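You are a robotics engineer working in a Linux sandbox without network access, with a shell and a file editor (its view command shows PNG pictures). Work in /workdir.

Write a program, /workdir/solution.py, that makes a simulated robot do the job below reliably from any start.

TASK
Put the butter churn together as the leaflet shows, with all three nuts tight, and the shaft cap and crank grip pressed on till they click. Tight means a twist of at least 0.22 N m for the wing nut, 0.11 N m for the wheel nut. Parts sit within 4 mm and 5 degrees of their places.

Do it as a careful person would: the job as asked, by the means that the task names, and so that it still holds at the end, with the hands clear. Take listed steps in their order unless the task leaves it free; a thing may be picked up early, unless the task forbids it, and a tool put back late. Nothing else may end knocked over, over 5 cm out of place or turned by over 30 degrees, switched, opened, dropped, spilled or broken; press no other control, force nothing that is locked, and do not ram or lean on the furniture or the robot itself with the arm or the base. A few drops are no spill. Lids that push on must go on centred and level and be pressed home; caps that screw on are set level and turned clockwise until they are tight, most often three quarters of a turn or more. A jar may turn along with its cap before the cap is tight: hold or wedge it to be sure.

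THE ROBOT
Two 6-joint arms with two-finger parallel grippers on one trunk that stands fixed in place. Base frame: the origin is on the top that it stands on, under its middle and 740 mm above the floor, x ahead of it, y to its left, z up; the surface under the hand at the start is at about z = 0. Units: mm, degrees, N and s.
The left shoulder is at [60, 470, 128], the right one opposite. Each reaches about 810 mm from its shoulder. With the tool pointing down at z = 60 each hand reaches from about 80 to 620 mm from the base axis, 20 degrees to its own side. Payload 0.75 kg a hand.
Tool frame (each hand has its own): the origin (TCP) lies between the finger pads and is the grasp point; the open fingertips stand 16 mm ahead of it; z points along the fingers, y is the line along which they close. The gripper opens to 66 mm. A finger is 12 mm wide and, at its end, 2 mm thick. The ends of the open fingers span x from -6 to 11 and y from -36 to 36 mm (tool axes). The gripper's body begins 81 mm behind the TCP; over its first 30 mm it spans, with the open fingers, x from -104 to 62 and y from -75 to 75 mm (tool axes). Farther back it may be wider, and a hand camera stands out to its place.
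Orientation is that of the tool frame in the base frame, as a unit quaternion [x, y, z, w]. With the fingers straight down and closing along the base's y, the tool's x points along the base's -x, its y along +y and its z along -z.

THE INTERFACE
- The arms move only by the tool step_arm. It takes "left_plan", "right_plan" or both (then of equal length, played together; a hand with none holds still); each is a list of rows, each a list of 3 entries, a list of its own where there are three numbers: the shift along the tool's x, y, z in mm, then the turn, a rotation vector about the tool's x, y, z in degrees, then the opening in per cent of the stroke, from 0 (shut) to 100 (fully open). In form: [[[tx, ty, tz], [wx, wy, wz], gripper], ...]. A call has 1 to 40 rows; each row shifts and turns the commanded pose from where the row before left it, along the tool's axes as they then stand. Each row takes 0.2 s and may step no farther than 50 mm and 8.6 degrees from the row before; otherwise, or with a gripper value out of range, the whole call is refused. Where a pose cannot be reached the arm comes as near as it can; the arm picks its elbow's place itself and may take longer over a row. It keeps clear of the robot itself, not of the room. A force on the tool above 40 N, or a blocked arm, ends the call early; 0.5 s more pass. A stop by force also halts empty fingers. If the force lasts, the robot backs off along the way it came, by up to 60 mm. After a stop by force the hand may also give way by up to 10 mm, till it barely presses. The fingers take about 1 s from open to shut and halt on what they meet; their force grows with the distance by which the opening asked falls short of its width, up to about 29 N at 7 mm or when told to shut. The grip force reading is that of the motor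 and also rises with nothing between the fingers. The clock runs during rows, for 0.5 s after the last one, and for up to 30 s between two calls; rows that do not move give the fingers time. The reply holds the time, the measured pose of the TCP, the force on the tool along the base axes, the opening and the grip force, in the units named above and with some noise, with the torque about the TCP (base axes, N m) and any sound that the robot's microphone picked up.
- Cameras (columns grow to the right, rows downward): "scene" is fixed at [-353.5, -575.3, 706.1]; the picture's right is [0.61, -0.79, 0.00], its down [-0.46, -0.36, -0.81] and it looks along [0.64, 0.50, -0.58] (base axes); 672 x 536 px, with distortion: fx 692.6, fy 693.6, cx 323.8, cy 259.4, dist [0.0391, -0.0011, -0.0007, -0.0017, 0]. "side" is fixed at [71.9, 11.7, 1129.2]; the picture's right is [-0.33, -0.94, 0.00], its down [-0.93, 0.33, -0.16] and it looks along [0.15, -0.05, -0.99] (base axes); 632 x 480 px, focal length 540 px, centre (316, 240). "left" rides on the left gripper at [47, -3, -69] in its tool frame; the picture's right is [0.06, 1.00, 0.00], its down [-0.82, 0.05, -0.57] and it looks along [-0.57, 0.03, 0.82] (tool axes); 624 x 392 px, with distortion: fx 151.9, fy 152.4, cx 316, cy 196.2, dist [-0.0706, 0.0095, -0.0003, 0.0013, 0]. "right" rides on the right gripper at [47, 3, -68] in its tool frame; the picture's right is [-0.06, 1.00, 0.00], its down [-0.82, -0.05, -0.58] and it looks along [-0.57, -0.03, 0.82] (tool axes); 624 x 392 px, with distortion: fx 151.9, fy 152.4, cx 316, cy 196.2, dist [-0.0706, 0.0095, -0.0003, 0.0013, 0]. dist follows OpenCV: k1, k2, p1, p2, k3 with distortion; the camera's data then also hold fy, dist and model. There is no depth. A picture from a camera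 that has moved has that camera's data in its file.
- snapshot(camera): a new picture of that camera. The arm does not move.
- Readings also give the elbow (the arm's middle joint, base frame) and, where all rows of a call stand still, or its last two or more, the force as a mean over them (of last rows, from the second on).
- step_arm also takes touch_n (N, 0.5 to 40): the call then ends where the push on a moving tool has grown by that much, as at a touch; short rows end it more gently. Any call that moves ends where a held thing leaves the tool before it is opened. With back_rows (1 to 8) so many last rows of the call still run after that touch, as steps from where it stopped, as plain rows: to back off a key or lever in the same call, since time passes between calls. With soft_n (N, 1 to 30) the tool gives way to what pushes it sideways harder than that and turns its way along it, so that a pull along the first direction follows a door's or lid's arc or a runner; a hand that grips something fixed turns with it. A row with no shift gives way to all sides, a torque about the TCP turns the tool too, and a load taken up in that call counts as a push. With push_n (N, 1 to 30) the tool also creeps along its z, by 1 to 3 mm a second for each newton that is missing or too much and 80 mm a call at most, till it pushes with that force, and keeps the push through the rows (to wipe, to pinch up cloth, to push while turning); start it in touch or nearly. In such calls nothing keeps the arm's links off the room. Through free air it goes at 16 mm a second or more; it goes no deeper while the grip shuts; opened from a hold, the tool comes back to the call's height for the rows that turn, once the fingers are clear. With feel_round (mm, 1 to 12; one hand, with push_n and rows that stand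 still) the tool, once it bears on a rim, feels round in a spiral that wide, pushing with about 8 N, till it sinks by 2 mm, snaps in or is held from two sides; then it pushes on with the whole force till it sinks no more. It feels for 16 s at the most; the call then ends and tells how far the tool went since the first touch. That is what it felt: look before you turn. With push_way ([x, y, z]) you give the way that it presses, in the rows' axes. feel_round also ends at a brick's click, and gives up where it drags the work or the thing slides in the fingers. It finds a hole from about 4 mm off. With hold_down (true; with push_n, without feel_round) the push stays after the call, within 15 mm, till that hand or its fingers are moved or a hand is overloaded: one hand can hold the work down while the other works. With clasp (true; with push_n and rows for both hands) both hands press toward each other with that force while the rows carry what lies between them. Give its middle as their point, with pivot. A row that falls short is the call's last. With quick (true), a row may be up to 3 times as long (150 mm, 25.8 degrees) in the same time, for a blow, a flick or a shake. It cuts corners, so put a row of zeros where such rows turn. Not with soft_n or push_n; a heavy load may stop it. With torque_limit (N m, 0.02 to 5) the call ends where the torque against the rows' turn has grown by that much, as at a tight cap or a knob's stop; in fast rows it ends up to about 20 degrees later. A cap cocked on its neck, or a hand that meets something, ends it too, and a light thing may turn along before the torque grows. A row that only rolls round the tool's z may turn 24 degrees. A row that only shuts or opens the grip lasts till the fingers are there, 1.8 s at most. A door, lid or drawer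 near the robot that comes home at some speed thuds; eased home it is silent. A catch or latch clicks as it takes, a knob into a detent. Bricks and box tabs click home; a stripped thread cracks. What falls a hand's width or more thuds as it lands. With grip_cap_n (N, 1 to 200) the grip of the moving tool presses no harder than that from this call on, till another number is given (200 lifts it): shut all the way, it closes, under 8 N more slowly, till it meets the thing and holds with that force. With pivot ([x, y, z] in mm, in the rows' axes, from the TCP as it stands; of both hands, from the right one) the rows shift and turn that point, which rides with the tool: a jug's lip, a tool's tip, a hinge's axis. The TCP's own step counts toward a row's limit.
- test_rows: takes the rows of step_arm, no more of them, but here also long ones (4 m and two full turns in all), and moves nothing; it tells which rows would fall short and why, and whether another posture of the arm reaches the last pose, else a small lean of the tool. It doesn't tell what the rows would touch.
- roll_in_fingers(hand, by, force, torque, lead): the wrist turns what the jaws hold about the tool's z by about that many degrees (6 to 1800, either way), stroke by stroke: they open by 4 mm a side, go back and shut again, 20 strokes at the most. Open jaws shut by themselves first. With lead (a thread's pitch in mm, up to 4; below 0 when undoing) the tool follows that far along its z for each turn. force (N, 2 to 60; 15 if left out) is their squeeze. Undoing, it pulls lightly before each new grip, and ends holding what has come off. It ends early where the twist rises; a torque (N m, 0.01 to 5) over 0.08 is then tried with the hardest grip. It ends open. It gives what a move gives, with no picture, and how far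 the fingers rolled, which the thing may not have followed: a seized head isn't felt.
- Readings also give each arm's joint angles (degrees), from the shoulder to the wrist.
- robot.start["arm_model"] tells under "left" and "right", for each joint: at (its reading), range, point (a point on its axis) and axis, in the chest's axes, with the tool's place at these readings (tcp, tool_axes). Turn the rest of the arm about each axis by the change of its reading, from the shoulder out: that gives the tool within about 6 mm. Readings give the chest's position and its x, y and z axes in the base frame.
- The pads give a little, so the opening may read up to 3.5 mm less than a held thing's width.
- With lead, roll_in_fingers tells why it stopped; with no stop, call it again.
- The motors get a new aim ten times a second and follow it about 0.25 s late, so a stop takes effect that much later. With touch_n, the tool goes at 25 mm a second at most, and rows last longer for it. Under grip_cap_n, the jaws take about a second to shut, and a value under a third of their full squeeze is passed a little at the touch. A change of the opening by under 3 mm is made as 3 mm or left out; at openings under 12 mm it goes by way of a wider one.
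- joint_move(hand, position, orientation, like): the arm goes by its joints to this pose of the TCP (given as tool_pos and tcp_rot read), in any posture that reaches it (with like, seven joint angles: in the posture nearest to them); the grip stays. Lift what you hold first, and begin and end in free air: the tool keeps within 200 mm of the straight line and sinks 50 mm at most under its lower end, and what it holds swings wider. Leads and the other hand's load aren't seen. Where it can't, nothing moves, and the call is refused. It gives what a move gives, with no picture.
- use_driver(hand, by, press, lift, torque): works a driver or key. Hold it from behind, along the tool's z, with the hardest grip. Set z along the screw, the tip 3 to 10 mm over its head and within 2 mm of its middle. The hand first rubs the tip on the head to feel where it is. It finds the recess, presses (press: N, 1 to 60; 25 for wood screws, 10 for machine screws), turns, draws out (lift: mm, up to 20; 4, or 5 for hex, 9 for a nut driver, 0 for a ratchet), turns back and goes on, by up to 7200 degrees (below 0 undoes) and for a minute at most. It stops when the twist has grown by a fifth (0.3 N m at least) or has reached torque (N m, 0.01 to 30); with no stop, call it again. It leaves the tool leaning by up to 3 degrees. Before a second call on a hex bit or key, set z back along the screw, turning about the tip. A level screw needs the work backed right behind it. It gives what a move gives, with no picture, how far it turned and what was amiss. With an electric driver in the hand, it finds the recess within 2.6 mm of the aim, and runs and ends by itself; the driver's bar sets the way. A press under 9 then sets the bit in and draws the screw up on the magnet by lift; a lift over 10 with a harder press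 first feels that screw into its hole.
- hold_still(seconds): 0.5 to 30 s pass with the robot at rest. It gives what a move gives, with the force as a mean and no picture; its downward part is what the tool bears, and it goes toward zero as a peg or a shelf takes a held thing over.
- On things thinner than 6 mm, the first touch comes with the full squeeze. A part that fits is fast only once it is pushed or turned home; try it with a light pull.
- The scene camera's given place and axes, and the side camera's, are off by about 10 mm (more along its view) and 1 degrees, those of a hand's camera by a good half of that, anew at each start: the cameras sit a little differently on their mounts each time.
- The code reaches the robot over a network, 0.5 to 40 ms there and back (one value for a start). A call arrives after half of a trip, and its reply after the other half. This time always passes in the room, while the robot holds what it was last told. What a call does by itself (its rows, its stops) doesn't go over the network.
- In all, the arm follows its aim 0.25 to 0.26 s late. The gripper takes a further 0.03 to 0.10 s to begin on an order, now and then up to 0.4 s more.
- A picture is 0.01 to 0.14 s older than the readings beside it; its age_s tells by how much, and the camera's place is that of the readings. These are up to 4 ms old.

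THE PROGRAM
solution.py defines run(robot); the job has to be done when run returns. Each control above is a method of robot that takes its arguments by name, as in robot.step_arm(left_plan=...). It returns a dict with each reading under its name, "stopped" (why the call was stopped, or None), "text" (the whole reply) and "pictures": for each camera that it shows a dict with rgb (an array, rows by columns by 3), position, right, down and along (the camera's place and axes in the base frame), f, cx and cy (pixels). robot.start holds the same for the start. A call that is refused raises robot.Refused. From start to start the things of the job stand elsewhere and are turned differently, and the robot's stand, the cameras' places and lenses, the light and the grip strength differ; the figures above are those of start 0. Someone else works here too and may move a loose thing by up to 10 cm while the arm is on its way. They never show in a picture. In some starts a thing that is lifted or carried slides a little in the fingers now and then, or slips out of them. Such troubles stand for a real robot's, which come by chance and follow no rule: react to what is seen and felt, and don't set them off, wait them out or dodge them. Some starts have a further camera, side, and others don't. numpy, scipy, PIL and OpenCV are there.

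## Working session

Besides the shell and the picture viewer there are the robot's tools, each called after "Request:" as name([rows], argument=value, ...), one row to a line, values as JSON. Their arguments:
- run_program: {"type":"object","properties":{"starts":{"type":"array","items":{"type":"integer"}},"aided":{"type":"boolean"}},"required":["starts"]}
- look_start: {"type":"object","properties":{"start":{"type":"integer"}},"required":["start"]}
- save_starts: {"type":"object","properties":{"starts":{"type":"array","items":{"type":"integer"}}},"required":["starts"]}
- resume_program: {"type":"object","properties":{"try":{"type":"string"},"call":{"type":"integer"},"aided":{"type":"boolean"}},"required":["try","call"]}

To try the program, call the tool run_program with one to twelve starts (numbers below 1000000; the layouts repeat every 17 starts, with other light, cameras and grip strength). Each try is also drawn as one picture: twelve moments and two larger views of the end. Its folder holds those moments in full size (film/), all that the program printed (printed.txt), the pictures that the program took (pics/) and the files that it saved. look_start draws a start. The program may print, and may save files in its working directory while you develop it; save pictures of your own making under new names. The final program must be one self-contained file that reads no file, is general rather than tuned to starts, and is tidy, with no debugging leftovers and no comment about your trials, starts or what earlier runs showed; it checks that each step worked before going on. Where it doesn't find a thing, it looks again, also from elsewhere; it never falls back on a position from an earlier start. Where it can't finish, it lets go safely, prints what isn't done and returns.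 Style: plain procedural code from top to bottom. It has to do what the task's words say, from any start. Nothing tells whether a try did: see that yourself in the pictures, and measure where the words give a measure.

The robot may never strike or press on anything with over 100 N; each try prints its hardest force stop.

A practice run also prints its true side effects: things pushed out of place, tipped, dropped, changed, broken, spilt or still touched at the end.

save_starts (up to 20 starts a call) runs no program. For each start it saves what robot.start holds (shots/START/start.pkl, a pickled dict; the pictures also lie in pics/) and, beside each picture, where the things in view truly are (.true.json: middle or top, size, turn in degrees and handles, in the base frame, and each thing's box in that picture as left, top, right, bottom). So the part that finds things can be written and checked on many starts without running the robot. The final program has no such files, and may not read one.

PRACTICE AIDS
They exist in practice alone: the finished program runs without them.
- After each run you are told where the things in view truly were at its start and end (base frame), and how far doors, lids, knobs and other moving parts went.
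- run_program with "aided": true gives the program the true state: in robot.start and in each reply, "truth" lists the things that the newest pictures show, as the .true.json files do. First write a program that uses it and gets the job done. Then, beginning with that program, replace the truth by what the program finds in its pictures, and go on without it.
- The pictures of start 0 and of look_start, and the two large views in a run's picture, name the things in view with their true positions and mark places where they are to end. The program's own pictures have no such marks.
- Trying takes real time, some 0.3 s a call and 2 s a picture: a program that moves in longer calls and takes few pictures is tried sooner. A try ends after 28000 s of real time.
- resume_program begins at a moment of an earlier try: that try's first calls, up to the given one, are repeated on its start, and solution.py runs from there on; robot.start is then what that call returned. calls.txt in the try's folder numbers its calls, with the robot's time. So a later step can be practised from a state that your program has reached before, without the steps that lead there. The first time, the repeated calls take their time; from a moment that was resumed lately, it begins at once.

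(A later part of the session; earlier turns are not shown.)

View /tmp/m.png

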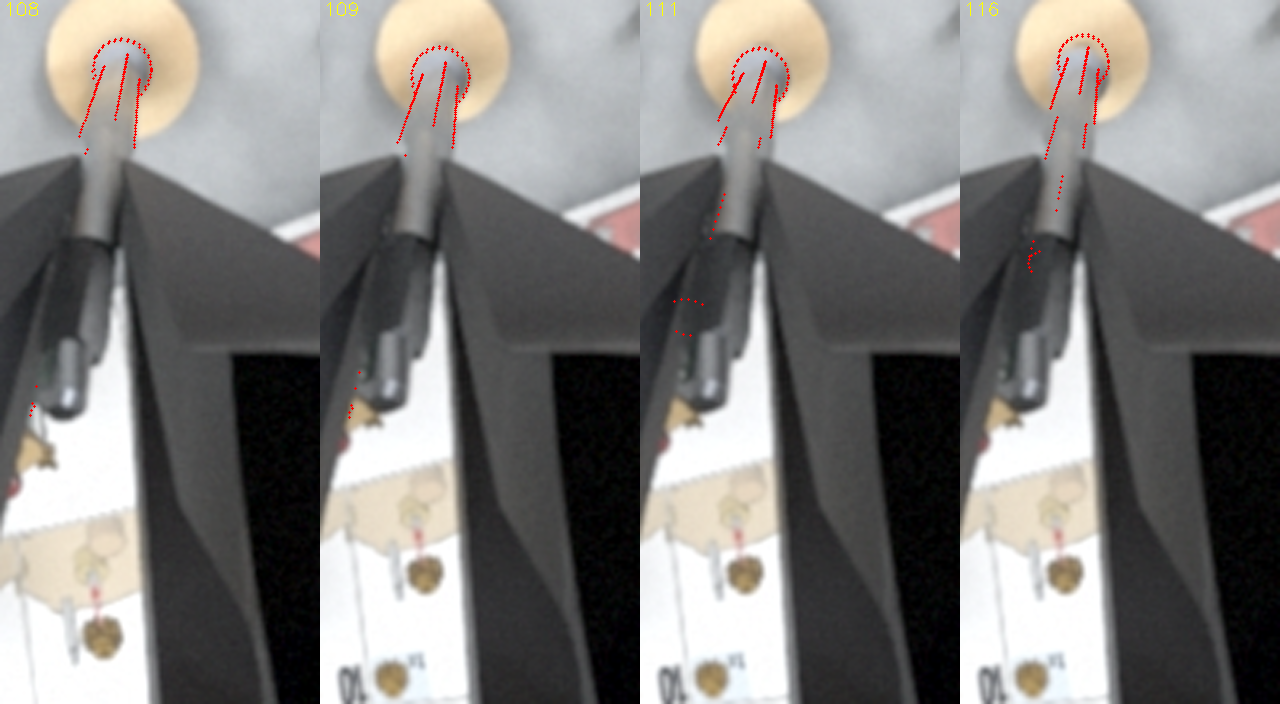

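```bash
cd /workdir; ls; wc src/*; cat build.sh; cat dev/m30.py; cat dev/n.sh; cat dev/ed.py
```

```text
build.sh
dev
old
pics
runs
shots
solution.py
src
start0
tab.py
   220   1052   7879 src/a_core.py
   107    723   5552 src/b_calib.py
   267   1614  11957 src/c_motion.py
   169   1153  10058 src/d_shapes.py
   175   1270   9181 src/e_fit.py
   140    936   6445 src/f_hands.py
   392   2549  18562 src/g_handle.py
   211   1446  10390 src/h_seat.py
   147    851   6082 src/i_screw.py
   111    752   5586 src/j_survey.py
   294   1893  15106 src/k_find.py
   138   1053   7374 src/l_base.py
   193   1133   8939 src/m_steps.py
  2564  16425 123111 total
#!/bin/bash
# ./build.sh            -> final;  ./build.sh dev/main.py [run tag] -> dev build (optionally with an embedded checkpoint)
cd /workdir
if [ -z "$1" ]; then cat src/*.py > solution.py; else
cat src/[a-y]_*.py dev/log.py $1 > solution.py
if [ -n "$2" ]; then python3 - "$2" "$3" >> solution.py <<'P'
import sys,zlib,base64,pickle,glob
f=glob.glob('/workdir/runs/%s*/cp_%s.pkl'%(sys.argv[1],sys.argv[2]))[0]; b=open(f,'rb').read()
print('\nSTATE=%r'%base64.b64encode(zlib.compress(b)))
print('resume',f.split('/')[-2],'call',pickle.loads(b)[0],file=sys.stderr)
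P
else echo "STATE=None" >> solution.py; fi; fi
python3 -c "import ast;ast.parse(open('/workdir/solution.py').read())"
STOP=99
def run(robot):
    first=0
    if STATE: restore(robot); first=world.step
    else: set_up(Spy(robot)); make_parts()
    try:
        for k,(name,*job) in list(enumerate(steps()))[first:STOP]:
            world.step=k
            if k>first: checkpoint('s%d'%k)
            note('=====',k,name,'clock %.0f cpu %.0f'%(world.reply['clock'],_time.process_time()))
            keep_trying(*job)
            if k==0: note([(p.name,p.p,p.found) for p in world.parts])
        world.step=k+1; checkpoint('s%d'%(k+1))
        for arm in world.arms: park(arm)
        print('DONE clock %.0f cpu %.0f real %.0f'%(world.reply['clock'],_time.process_time(),_time.time()-T0))
    except Exception as e:
        note(traceback.format_exc()); print('FAILED',k,name,repr(e)[:200])
    finally: dump()
#!/bin/bash
# n.sh run from-regex count [exclude]
awk "/$2/,0" /workdir/runs/$1/notes.txt | grep "^[0-9]*|" | grep -v "    sink\|    settle\|travelled\|guess\|pull \|stroke\|afresh\|plain, fine${4:+\\|$4}" | cut -c1-${W:-175} | head -$3
def sub(f,a,b):
    f='/workdir/src/'+f+'.py'; s=open(f).read(); assert s.count(a)==1,(f,s.count(a),a); open(f,'w').write(s.replace(a,b))
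def setdef(f,name,text):
    "replace a top-level def"
    import re
    f='/workdir/src/'+f+'.py'; s=open(f).read()
    m=re.search(r'^def %s\(.*?(?=^\S|\Z)'%name,s,re.S|re.M) ; assert m,(f,name)
    m2=re.compile(r'^def %s\(.*?\n(?=\n\n\S|\n*\Z)'%name,re.S|re.M).search(s); assert m2
    open(f,'w').write(s[:m2.start()]+(text.strip('\n')+'\n' if text else '')+(s[m2.end():] if text else s[m2.end():].lstrip('\n')))
```

```bash
cd /workdir; cat src/a_core.py src/b_calib.py src/c_motion.py
```

```text
"""Assembles the butter churn in the order of its leaflet, with the two hand cameras as the only eyes."""
import re
from types import SimpleNamespace as Record

import cv2
import numpy as np
from scipy import ndimage
from scipy.optimize import least_squares, linear_sum_assignment
from scipy.spatial.transform import Rotation

HANDS = ("left", "right")
UP = np.array([0.0, 0.0, 1.0])
DEG = np.pi / 180
world = Record()


class Trouble(Exception):
    """A step did not go as it should."""


class Missing(Trouble):
    """A part was looked for all over the table, in vain."""


# ---------------------------------------------------------------- geometry

def rot(vector):
    """Rotation matrix of a rotation vector in degrees."""
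    return cv2.Rodrigues(np.array(vector, float) * DEG)[0]


def rot_x(a):
    c, s = np.cos(a * DEG), np.sin(a * DEG)
    return np.array([[1, 0, 0], [0, c, -s], [0, s, c]])


def rot_y(a):
    c, s = np.cos(a * DEG), np.sin(a * DEG)
    return np.array([[c, 0, s], [0, 1, 0], [-s, 0, c]])


def rot_z(a):
    c, s = np.cos(a * DEG), np.sin(a * DEG)
    return np.array([[c, -s, 0], [s, c, 0], [0, 0, 1]])


def rot_vector(matrix):
    return Rotation.from_matrix(matrix).as_rotvec() / DEG


def norm(v):
    return np.linalg.norm(v, axis=-1)


def bearing(v):
    return np.arctan2(v[1], v[0]) / DEG


def wrap(angle, period=360):
    return (angle + period / 2) % period - period / 2


def polar(radius, angle, z=0.0):
    return np.array([radius * np.cos(angle * DEG), radius * np.sin(angle * DEG), z])


def at_height(p, z):
    return np.array([p[0], p[1], z], float)


def facing(yaw, pitch=0.0):
    """Tool axes with the fingers down, the camera looking toward yaw, and the fingers swung that way by pitch."""
    return rot_z(yaw) @ rot_y(180 - pitch)


# ---------------------------------------------------------------- the arms

UPPER_ARM = np.array([59.55, 0.0, 300.0])
FOREARM, WRIST = 300.0, 199.8
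PAD = 3.5  # the middle of the finger pads lies this far along the tool's x
FLANGE = rot_y(90)
JOINT_LOW = np.array([-168, -70, -74, -120, 14, -165])
JOINT_HIGH = np.array([168, 66, 80, 120, 121, 165])


def forward(q):
    """TCP, tool axes and elbow, from the shoulder, at six joint angles."""
    upper = rot_z(q[0]) @ rot_y(q[1])
    fore = upper @ rot_y(q[2])
    tool = fore @ rot_x(q[3]) @ rot_y(q[4]) @ rot_x(q[5]) @ FLANGE
    elbow = upper @ UPPER_ARM
    return elbow + FOREARM * fore[:, 0] + WRIST * tool[:, 2], tool, elbow


def inverse(p, axes):
    """Joint angles for a TCP given from the shoulder; the elbow is straight where it is out of reach."""
    w = p - WRIST * axes[:, 2]
    d, a, bend = norm(w), norm(UPPER_ARM), np.arctan2(UPPER_ARM[0], UPPER_ARM[2]) / DEG
    at_shoulder = np.arccos(np.clip((a * a + d * d - FOREARM ** 2) / (2 * a * d), -1, 1)) / DEG
    at_elbow = np.arccos(np.clip((a * a + FOREARM ** 2 - d * d) / (2 * a * FOREARM), -1, 1)) / DEG
    q = [bearing(w), np.arctan2(norm(w[:2]), w[2]) / DEG - at_shoulder - bend, 90 - at_elbow + bend]
    m = (rot_z(q[0]) @ rot_y(q[1] + q[2])).T @ axes @ FLANGE.T
    wrist = [np.arctan2(m[1, 0], -m[2, 0]), np.arccos(np.clip(m[0, 0], -1, 1)), np.arctan2(m[0, 1], m[0, 2])]
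    return np.r_[q, np.array(wrist) / DEG]


def true_pose(arm, q, errors=None):
    """Where the tool really is. errors: joint zeros, shift and tilt of the shoulder, turn and shift of the camera."""
    e = arm.errors if errors is None else errors
    p, axes, _ = forward(q + e[:6])
    tilt = rot([e[9], e[10], 0])
    return arm.shoulder + e[6:9] + tilt @ p, tilt @ axes


def joints_for(arm, p, axes):
    """The joint readings at which the tool really has this pose."""
    e = arm.errors
    tilt = rot([e[9], e[10], 0])
    return inverse(tilt.T @ (p - arm.shoulder - e[6:9]), tilt.T @ axes) - e[:6]


def take_readings(reply):
    world.reply = reply
    world.clicks += bool(re.search(r"heard:.*(snap|click)", reply["text"]))
    for arm in world.arms:
        arm.read = np.array(reply[arm.name + "_tool_pos"]) - arm.shoulder
        arm.q = inverse(arm.read, Rotation.from_quat(reply[arm.name + "_tcp_rot"]).as_matrix())
        arm.p, arm.axes = true_pose(arm, arm.q)
        arm.opening = reply[arm.name + "_opening"]
        arm.force = np.array(reply[arm.name + "_contact_force"])


def set_up(robot):
    world.robot, world.arms, world.clicks = robot, [], 0
    world.dice, world.setbacks = np.random.default_rng(0), 0
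    start = robot.start
    for name in HANDS:
        shoulder = np.array(start["chest position"]) + start["arm_model"][name]["point"][1]
        world.arms.append(Record(name=name, shoulder=shoulder, errors=np.zeros(17), grip=66.0, held=None,
                                 rows=np.inf, settled=(np.zeros(6), np.zeros(6))))
    take_readings(start)
    for arm in world.arms:
        arm.aim = arm.q.copy()
        camera, axes = start["pictures"][arm.name], forward(arm.q)[1]
        arm.mount_axes = axes.T @ picture_axes(camera)
        arm.mount = axes.T @ (np.array(camera["position"]) - arm.shoulder - arm.read)


# ---------------------------------------------------------------- cameras

def picture_axes(camera):
    u, _, v = np.linalg.svd(np.array([camera["right"], camera["down"], camera["along"]], float).T)
    return u @ v


def place_camera(view, errors=None):
    """Camera position and axes of a view under its arm's calibration."""
    arm = view.arm
    e = arm.errors if errors is None else errors
    view.p, view.axes = true_pose(arm, view.q, e)
    view.eye = view.p + view.axes @ (arm.mount + e[14:17])
    view.frame = view.axes @ rot(e[11:14]) @ arm.mount_axes


def make_view(arm, camera):
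    axes = picture_axes(camera) @ arm.mount_axes.T
    q = inverse(np.array(camera["position"]) - axes @ arm.mount - arm.shoulder, axes)
    matrix = np.array([[camera["f"], 0, camera["cx"]], [0, camera.get("fy", camera["f"]), camera["cy"]], [0, 0, 1]])
    view = Record(arm=arm, q=q, rgb=camera["rgb"], matrix=matrix, dist=np.array(camera.get("dist", [0] * 5), float),
                  opening=arm.opening)
    place_camera(view)
    return view


def look(arm):
    return make_view(arm, world.robot.snapshot(camera=arm.name)["pictures"][arm.name])


def project(view, points):
    """Pixels of points; those beside or behind the camera come out far off the picture."""
    c = (points - view.eye) @ view.frame
    depth = np.maximum(c[..., 2], 0.28 * norm(c[..., :2]) + 1e-6)
    x, y = c[..., 0] / depth, c[..., 1] / depth
    k1, k2, p1, p2, k3 = view.dist
    r = x * x + y * y
    u = view.matrix[0, 0] * (x * k + 2 * p1 * x * y + p2 * (r + 2 * x * x)) + view.matrix[0, 2]
    v = view.matrix[1, 1] * (y * k + p1 * (r + 2 * y * y) + 2 * p2 * x * y) + view.matrix[1, 2]
    return np.stack([u, v], -1)


def camera_rays(view, pixels):
    flat = cv2.undistortPointsIter(np.array(pixels, float).reshape(-1, 1, 2), view.matrix, view.dist, None, None,
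                                   (cv2.TERM_CRITERIA_COUNT, 40, 0)).reshape(-1, 2)
    return np.c_[flat, np.ones(len(flat))]


def on_level(view, rays, z=0.0):
    """Where rays of the camera meet the level z."""
    d = rays @ view.frame.T
    return view.eye + d * ((z - view.eye[2]) / d[:, 2:])


def sample(image, pixels, outside=0):
    """An image's values at an array of pixels."""
    flat = pixels.reshape(-1, 2).astype(np.float32)
    grid = np.zeros((-(-len(flat) // 512) * 512, 2), np.float32)
    grid[:len(flat)] = flat
    values = cv2.remap(image, grid.reshape(-1, 512, 2), None, cv2.INTER_LINEAR, borderValue=(outside,) * 4)
    return values.reshape(len(grid), -1)[:len(flat)].reshape(pixels.shape[:-1] + image.shape[2:])


def blur(image, sigma):
    return cv2.GaussianBlur(image, (0, 0), sigma)


def masked_blur(image, mask, sigma):
    return blur(image * mask, sigma) / (blur(mask, sigma) + 1e-4)


# ---------------------------------------------------------------- calibration on the grain of the table

CELL = 2.5
MAP_CORNER = np.array([-420.0, -760.0])
MAP = np.dstack(np.meshgrid(np.arange(MAP_CORNER[0], 800, CELL), np.arange(MAP_CORNER[1], 760, CELL), [0.0],
                            indexing="ij")).astype(np.float32)
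ERROR_SPREAD = np.r_[3, 1, 2, 3, 3, 3, 2, 2, 2, 0.3, 0.3, 0.35, 0.35, 0.35, 6, 6, 6]


def map_pixels(points):
    return (points[..., 1::-1] - MAP_CORNER[::-1]) / CELL


def find_table(view):
    """Marks the pixels that show bare table, and measures the table's colour."""
    logs = np.log(blur(view.rgb.astype(np.float32), 1.0) + 4)
    light = logs.mean(2)
    hue = logs - light[..., None]
    slope = np.hypot(cv2.Sobel(light, cv2.CV_32F, 1, 0), cv2.Sobel(light, cv2.CV_32F, 0, 1)) / 8
    spots = MAP[::4, ::4].reshape(-1, 3)
    spots = spots[(norm(spots - view.eye) < 1.5 * view.eye[2] + 60) & (norm(spots - [300, 0, 0]) < 560)]
    pixels = project(view, spots)
    pixels = pixels[sample(slope, pixels, 1) < 0.02]
    if len(pixels) < 20:
        pixels = np.argwhere(slope < 0.02)[::7, ::-1]
    lights, hues = sample(light, pixels), sample(hue, pixels)
    plain = (lights > np.percentile(lights, 85) - 0.7) & (norm(hues) < np.percentile(norm(hues), 25) + 0.15)
    if not plain.any():
        plain[:] = True
    view.table_light, view.table_hue = np.median(lights[plain]), np.median(hues[plain], 0)
    bare = (abs(light - view.table_light) < 0.6) & (norm(hue - view.table_hue) < 0.06) & (slope < 0.024)
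    view.bare = cv2.morphologyEx(bare.astype(np.uint8), cv2.MORPH_OPEN, np.ones((5, 5), np.uint8))


def table_grain(view):
    """The fine pattern of the table as the view shows it, laid out on the map, and where it is known."""
    pixels = project(view, MAP)
    pixels[norm(MAP - view.eye) > 2.2 * view.eye[2]] = -9
    known = cv2.erode(view.bare, np.ones((5, 5), np.uint8)).astype(np.float32)
    known = (sample(known, pixels) > 0.99).astype(np.float32)
    light = sample(np.log(view.rgb.astype(np.float32).mean(2) + 4), pixels)
    grain = masked_blur(light, known, 0.9) - masked_blur(light, known, 4.5)
    return np.clip(grain, -0.04, 0.04) * known, known


def match_grain(first, second, reach, half=12):
    """Pairs of table points, as two views place them, that show the same patch of grain."""
    (a, a_known), (b, b_known) = first, second
    size, edge = 2 * half + 1, half + reach
    shared = cv2.blur(a_known * b_known, (size, size))[edge:-edge:half + 4, edge:-edge:half + 4]
    pairs = []
    for i, j in np.argwhere(shared > 0.7) * (half + 4) + edge:
        inner, outer = np.s_[i - half:i + half + 1, j - half:j + half + 1], np.s_[i - edge:i + edge + 1, j - edge:j + edge + 1]
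        sums = [cv2.matchTemplate(u, v, cv2.TM_CCORR) for u, v in (
            (b[outer], a[inner]), (b[outer] ** 2, a_known[inner]), (b_known[outer], a[inner] ** 2))]
        score = sums[0] / np.sqrt(np.maximum(sums[1], 2e-3) * np.maximum(sums[2], 2e-3))
        u, v = np.unravel_index(score.argmax(), score.shape)
        if score[u, v] > 0.55 and 0 < u < 2 * reach and 0 < v < 2 * reach:
            pairs.append([[i, j], [i + u - reach + peak_offset(score[u - 1:u + 2, v]),
                                   j + v - reach + peak_offset(score[u, v - 1:v + 2])]])
    pairs = np.array(pairs, float).reshape(-1, 2, 2) * CELL + MAP_CORNER
    return np.concatenate([pairs, np.zeros((len(pairs), 2, 1))], 2)


def peak_offset(three):
    return 0.5 * (three[0] - three[2]) / np.minimum(three[0] + three[2] - 2 * three[1], -1e-9)


def calibrate(views, rounds):
    """Finds both arms' errors from the table patches that several views share; gives the median misfit in mm."""
    for reach, partners in rounds:
        grains = [table_grain(view) for view in views]
        coarse = np.array([known[::6, ::6].ravel() for _, known in grains])
        overlap = coarse @ coarse.T
        couples = set()
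        for i, view in enumerate(views):
            own = [j for j in np.argsort(-overlap[i]) if j != i and views[j].arm is view.arm]
            other = [j for j in np.argsort(-overlap[i]) if views[j].arm is not view.arm]
            couples |= {(min(i, j), max(i, j)) for j in own[:2 * partners:2] + other[:partners // 2]}
        links = []
        for i, j in sorted(couples):
            pairs = match_grain(grains[i], grains[j], reach)
            if len(pairs) > 3:
                links.append([(views[k], camera_rays(views[k], project(views[k], pairs[:, n])))
                              for n, k in enumerate((i, j))])
        if len(links) < len(views) / 2:
            raise Trouble("the table shows too little grain to calibrate on")

        def misfit(x):
            for view in views:
                place_camera(view, x[:17] if view.arm is world.arms[0] else x[17:])
            gaps = [on_level(*one) - on_level(*two) for one, two in links]
            return np.concatenate(gaps)[:, :2]

        spread = np.tile(ERROR_SPREAD, 2)
        x = np.concatenate([arm.errors for arm in world.arms])
        for scale in (reach, reach / 2, reach / 4, reach / 4):
            weight = 1 / np.sqrt(1 + (norm(misfit(x))[:, None] / scale) ** 2) / 2
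            x = least_squares(lambda y: np.r_[(weight * misfit(y)).ravel(), y / spread], x, max_nfev=3).x
        gap = np.median(norm(misfit(x)))
        for arm, errors in zip(world.arms, (x[:17], x[17:])):
            arm.errors = errors
    for arm in world.arms:
        arm.p, arm.axes = true_pose(arm, arm.q)
    return gap


# ---------------------------------------------------------------- keeping clear

def rod(a, b, radius, spacing=None):
    """Balls (x, y, z, radius) along a line."""
    a, b = np.array(a, float), np.array(b, float)
    steps = int(norm(b - a) / (spacing or max(radius, 6))) + 2
    return np.c_[np.linspace(a, b, steps), np.full(steps, radius)]


def hoop(radius, z, thickness, centre=(0, 0)):
    """Balls round a level circle."""
    a = np.linspace(0, 2 * np.pi, int(2 * np.pi * radius / max(1.3 * thickness, 7)) + 3)[:-1]
    return np.c_[centre[0] + radius * np.cos(a), centre[1] + radius * np.sin(a), 0 * a + z, 0 * a + thickness]


def moved(balls, p, axes):
    return np.c_[balls[:, :3] @ axes.T + p, balls[:, 3]]


TRUNK = np.vstack([rod((-10, 0, 60), (-175, 0, 570), 34), hoop(30, 20, 28, (-10, 0)), hoop(20, 65, 28, (-10, 0))])


def arm_balls(arm):
    elbow = arm.shoulder + forward(arm.q)[2]
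    wrist = arm.p - WRIST * arm.axes[:, 2]
    hand = np.vstack([rod((-70, 0, -115), (25, 0, -105), 50), rod((0, -45, -95), (0, 45, -95), 42),
                      rod((0, -30, 0), (0, 30, 0), 20), rod((0, -35, -45), (0, 35, -45), 32)])
    return np.vstack([rod(arm.shoulder, elbow, 50), rod(elbow, wrist, 45), rod(wrist, wrist + 90 * arm.axes[:, 2], 45),
                      moved(hand, arm.p, arm.axes)])


def fixtures():
    balls = [TRUNK, world.leaflet_balls]
    for arm in world.arms:
        foot = arm.shoulder[:2]
        balls += [hoop(85, -5, 25, foot), hoop(40, 45, 40, foot), rod((*foot, 80), (*foot, 140), 60)]
    return np.vstack(balls)


def things(but=None):
    """The fixtures and all parts that lie about or are fitted, as balls."""
    skipped = [getattr(but, "stands_for", but)] + [arm.held for arm in world.arms]
    return np.vstack([fixtures()] + [moved(part.shape.balls, part.p, part.axes) for part in world.parts
                                     if part.found and not any(part is other for other in skipped)])


def obstacles(arm):
    """Everything that this arm must not touch, as balls."""
    return np.vstack([things()] + [arm_balls(other) for other in world.arms if other is not arm])


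def box_gap(points, low, high):
    d = np.maximum(np.array(low) - points, points - np.array(high))
    return norm(np.maximum(d, 0)) + np.minimum(d.max(1), 0)


def line_gap(points, a, b):
    t = np.clip((points - a) @ (b - a) / ((b - a) @ (b - a)), 0, 1)
    return norm(points - a - t[:, None] * (b - a))


def hand_gap(local, opening):
    """Distance of points, given in tool axes, from the hand."""
    x, y, z = local.T
    back = np.clip(16 - z, 0, 97)
    sides = np.c_[(abs(x - PAD) - 5 - 0.25 * back), np.maximum(opening / 2 - abs(y), 0.92 * (abs(y) - opening / 2 - 3 - 0.42 * back)),
                  np.maximum(z - 16, -81 - z)]
    fingers = norm(np.maximum(sides, 0)) + np.minimum(sides.max(1), 0)
    return np.minimum.reduce([fingers, box_gap(local, (-35, -75, -115), (35, 75, -81)),
                              box_gap(local, (-106, -40, -160), (35, 40, -81)),
                              box_gap(local, (30, -16, -110), (66, 16, -52)),
                              box_gap(local, (-45, -45, -235), (45, 45, -110))])


def clearance(arm, q, balls, opening=None, load=None):
    """The least distance of arm, hand and load (balls in tool axes) from the obstacles; of the hand's body from the table."""
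    p, axes = true_pose(arm, q)
    elbow, wrist = arm.shoulder + forward(q)[2], p - WRIST * axes[:, 2]
    tall = balls[(balls[:, 2] > 150) & (norm(balls[:, :2] - arm.shoulder[:2]) > 100)]
    links = np.minimum(line_gap(tall[:, :3], arm.shoulder, elbow) - 50, line_gap(tall[:, :3], elbow, wrist) - 42) - tall[:, 3]
    near = balls[norm(balls[:, :3] - (p + wrist) / 2) < 300]
    local = (near[:, :3] - p) @ axes
    corners = np.array([[35, 75, -81], [35, -75, -81], [-35, 75, -81], [-35, -75, -81], [-106, 40, -81], [-106, -40, -81],
                        [66, 16, -52], [66, -16, -52]])
    gaps = [links, hand_gap(local, arm.grip if opening is None else opening) - near[:, 3], corners @ axes[2] + p[2]]
    if load is not None:
        gaps.append((norm(local[:, None] - load[:, :3]) - near[:, 3:] - load[:, 3]).ravel())
    return np.concatenate(gaps).min()


def within_reach(arm, p, axes, stretch=596, spare=0):
    q = joints_for(arm, p, axes)
    return (230 - 10 * spare < norm(p - WRIST * axes[:, 2] - arm.shoulder) < stretch
            and (q > JOINT_LOW - spare).all() and (q < JOINT_HIGH + spare).all())


def load_balls(arm):
    return None if arm.held is None else moved(arm.held.shape.balls, arm.held.in_hand, arm.held.in_hand_axes)


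# ---------------------------------------------------------------- moving

STIFFNESS = np.array([43, 265, 227, 10, 37, 10.4]) * DEG
SLACK = np.array([0.25, 0.45, 0.45, 0.25, 0.2, 0.3])
CRUISE = 45  # the least height of hand and load on their way


def sag(q):
    """How far the joints hang from their aims under the arm's weight."""
    p, axes, elbow = forward(q)
    out = polar(1, q[0])
    return np.array([0, 0.0019 * (p - 100 * axes[:, 2]) @ out, 0.0016 * (p - 100 * axes[:, 2] - elbow) @ out, 0, 0, 0])


def percent(opening):
    return float(np.clip(opening / 0.66, 0, 100))


def rows_through(arm, aims, step=40.0):
    """Rows that take the arm's aim through these joint angles."""
    rows, last = [], arm.aim
    p0, axes0, _ = forward(last)
    for aim in aims:
        p1, axes1, _ = forward(aim)
        count = max(norm(p1 - p0) / step, norm(rot_vector(axes0.T @ axes1)) / 7.5, abs(aim - last).max() / 9)
        count = max(int(np.ceil(count * 1.1 - 0.1)), 1)
        for q in np.linspace(last, aim, count + 1)[1:]:
            p1, axes1, _ = forward(q)
            rows.append([(axes0.T @ (p1 - p0)).tolist(), rot_vector(axes0.T @ axes1).tolist(), percent(arm.grip)])
            p0, axes0 = p1, axes1
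        last = aim
    return rows


def drive(arm, aims, step=40.0, still=0, **options):
    """Takes the arm's aim through these joint angles; gives the reason if it was stopped."""
    rows = rows_through(arm, aims, step) + [[[0, 0, 0], [0, 0, 0], percent(arm.grip)]] * still
    arm.rows += len(rows)
    for first in range(0, len(rows), 40):
        take_readings(world.robot.step_arm(**{arm.name + "_plan": rows[first:first + 40]}, **options))
        if world.reply["stopped"]:
            arm.aim, arm.rows = arm.q.copy(), np.inf
            note('STOPPED', arm.name, world.reply["stopped"], arm.p, arm.force)
            check_hold(arm)
            return world.reply["stopped"]
    if len(aims):
        arm.aim = np.array(aims[-1])
    check_hold(arm)
    return None


def check_hold(arm):
    """Notices when the held part has left the fingers."""
    part = arm.held
    if part and arm.grip == 0 and (arm.opening < 0.5 * part.width - 2 or re.search("left the|leaves|slip", world.reply["stopped"] or "")):
        note('SLIP', part.name, arm.opening, arm.p, 'base', named("base").p, seen(part.name))
        carry_along(arm)
        arm.held, part.found, part.dropped = None, False, True
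        raise Trouble("the %s has slipped out of the fingers" % part.name)


def reset_aim(arm):
    """Makes the aim of an arm in free air known again: a stop, or a long run of rows, leaves it known only roughly."""
    if arm.rows < 200:
        return
    aim = arm.q - sag(arm.q)
    p, axes, _ = forward(aim)
    try:
        take_readings(world.robot.joint_move(hand=arm.name, position=(p + arm.shoulder).tolist(),
                                             orientation=Rotation.from_matrix(axes).as_quat().tolist(),
                                             like=world.reply[arm.name + "_joint angles"]))
    except world.robot.Refused as refusal:
        note('REFUSED', refusal)
        return
    arm.aim, arm.rows, arm.settled = aim, np.inf if world.reply["stopped"] else 0, (arm.q, np.zeros(6))
    check_hold(arm)


def set_fingers(arm, opening, **options):
    arm.grip = opening
    return drive(arm, [], still=2, **options)


def line_of(arm, p0, axes0, p1, axes1, spacing=15.0):
    """Joint angles along a straight line of the tool."""
    turn = rot_vector(axes0.T @ axes1)
    count = int(max(norm(p1 - p0) / spacing, norm(turn) / 7)) + 1
    return [joints_for(arm, p0 + t * (p1 - p0), axes0 @ rot(t * turn)) for t in np.linspace(0, 1, count + 1)[1:]]


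def follow(arm, path, step=40.0, still=1, **options):
    """Moves the arm through these joint angles, with its sag and its joints' friction allowed for."""
    aims, last = [], arm.q
    for q in path:
        aims.append(q - sag(q) + SLACK * np.clip((q - last) / 0.15, -1, 1))
        last = q
    return drive(arm, aims, step, still, **options)


def raised(arm, q, z):
    """The way from a pose straight up to height z, drawn in toward the shoulder where the reach ends."""
    p, axes = true_pose(arm, q)
    path = []
    for level in np.linspace(p[2], z, int(max(z - p[2], 0) / 35) + 2)[1:] if z > p[2] + 1 else ():
        wrist = at_height(p, level) - WRIST * axes[:, 2] - arm.shoulder
        room = np.sqrt(max(592 ** 2 - wrist[2] ** 2, 1))
        path.append(joints_for(arm, at_height(p, level) - polar(max(norm(wrist[:2]) - room, 0), bearing(wrist)), axes))
    return path


def route(arm, start, goal, margin=14):
    """The lowest clear way between two sets of joint angles, or None."""
    balls, load = obstacles(arm), load_balls(arm)
    ends = [(true_pose(arm, q)[0], clearance(arm, q, balls, load=load)) for q in (start, goal)]
    lowest = min(p[2] for p, _ in ends)

    def clear(q):
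        p, axes = true_pose(arm, q)
        need = min([margin] + [min(gap - 2.5 + 0.3 * norm(p - end), max(gap, 0) - 2.5 + 0.1 * norm(p - end))
                               for end, gap in ends])
        bottom = p[2] - 22 if load is None else min(p[2] - 22, (load[:, :3] @ axes[2] - load[:, 3]).min() + p[2])
        return (clearance(arm, q, balls, load=load) > need and (q > JOINT_LOW - 4).all() and (q < JOINT_HIGH + 4).all()
                and (bottom > min(CRUISE, 18 + 0.3 * min(norm((p - end)[:2]) for end, _ in ends)) or min(norm((p - end)[:2]) for end, _ in ends) < 8))

    for drawn_in in (False, True):
        for z in (0, *np.arange(lowest + 30, 400, 35)):
            corners = [start] + raised(arm, start, z)
            down = raised(arm, goal, z)[::-1] + [goal]
            if drawn_in:
                tucked = inverse(polar(270, 0, max(z, 200) - arm.shoulder[2]), facing(0))
                corners += [np.r_[corners[-1][0], tucked[1:5], corners[-1][5]], np.r_[down[0][0], tucked[1:5], down[0][5]]]
            corners += down
            path = []
            for a, b in zip(corners, corners[1:]):
                count = int(max(norm(forward(a)[0] - forward(b)[0]) / 34, abs(a - b).max() / 6)) + 1
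                path += list(np.linspace(a, b, count + 1)[1:])
            if all(clear(q) for q in path[::2]) and all(clear(q) for q in path[1::2]):
                return path
    return None


def detour(arm, goal):
    """A way to some joint angles by a station somewhere in the open, or None."""
    balls, load = obstacles(arm), load_balls(arm)
    for _ in range(150):
        q = world.dice.uniform(np.minimum(arm.q, goal) - 25, np.maximum(arm.q, goal) + 25)
        p, axes = true_pose(arm, q)
        if p[2] > 150 and within_reach(arm, p, axes) and clearance(arm, q, balls, load=load) > 20:
            out = route(arm, arm.q, q, 10)
            onward = out and route(arm, q, goal, 10)
            if onward:
                note('detour', p)
                return out + onward
    return None


def travel(arm, p, axes):
    """Goes to a pose round the obstacles."""
    goal = joints_for(arm, p, axes)
    path = route(arm, arm.q, goal) or route(arm, arm.q, goal, margin=7) or detour(arm, goal)
    if path is None:
        raise Trouble("no clear way for the %s arm" % arm.name)
    if follow(arm, path, 45):
        raise Trouble(world.reply["stopped"])
    reset_aim(arm)
```

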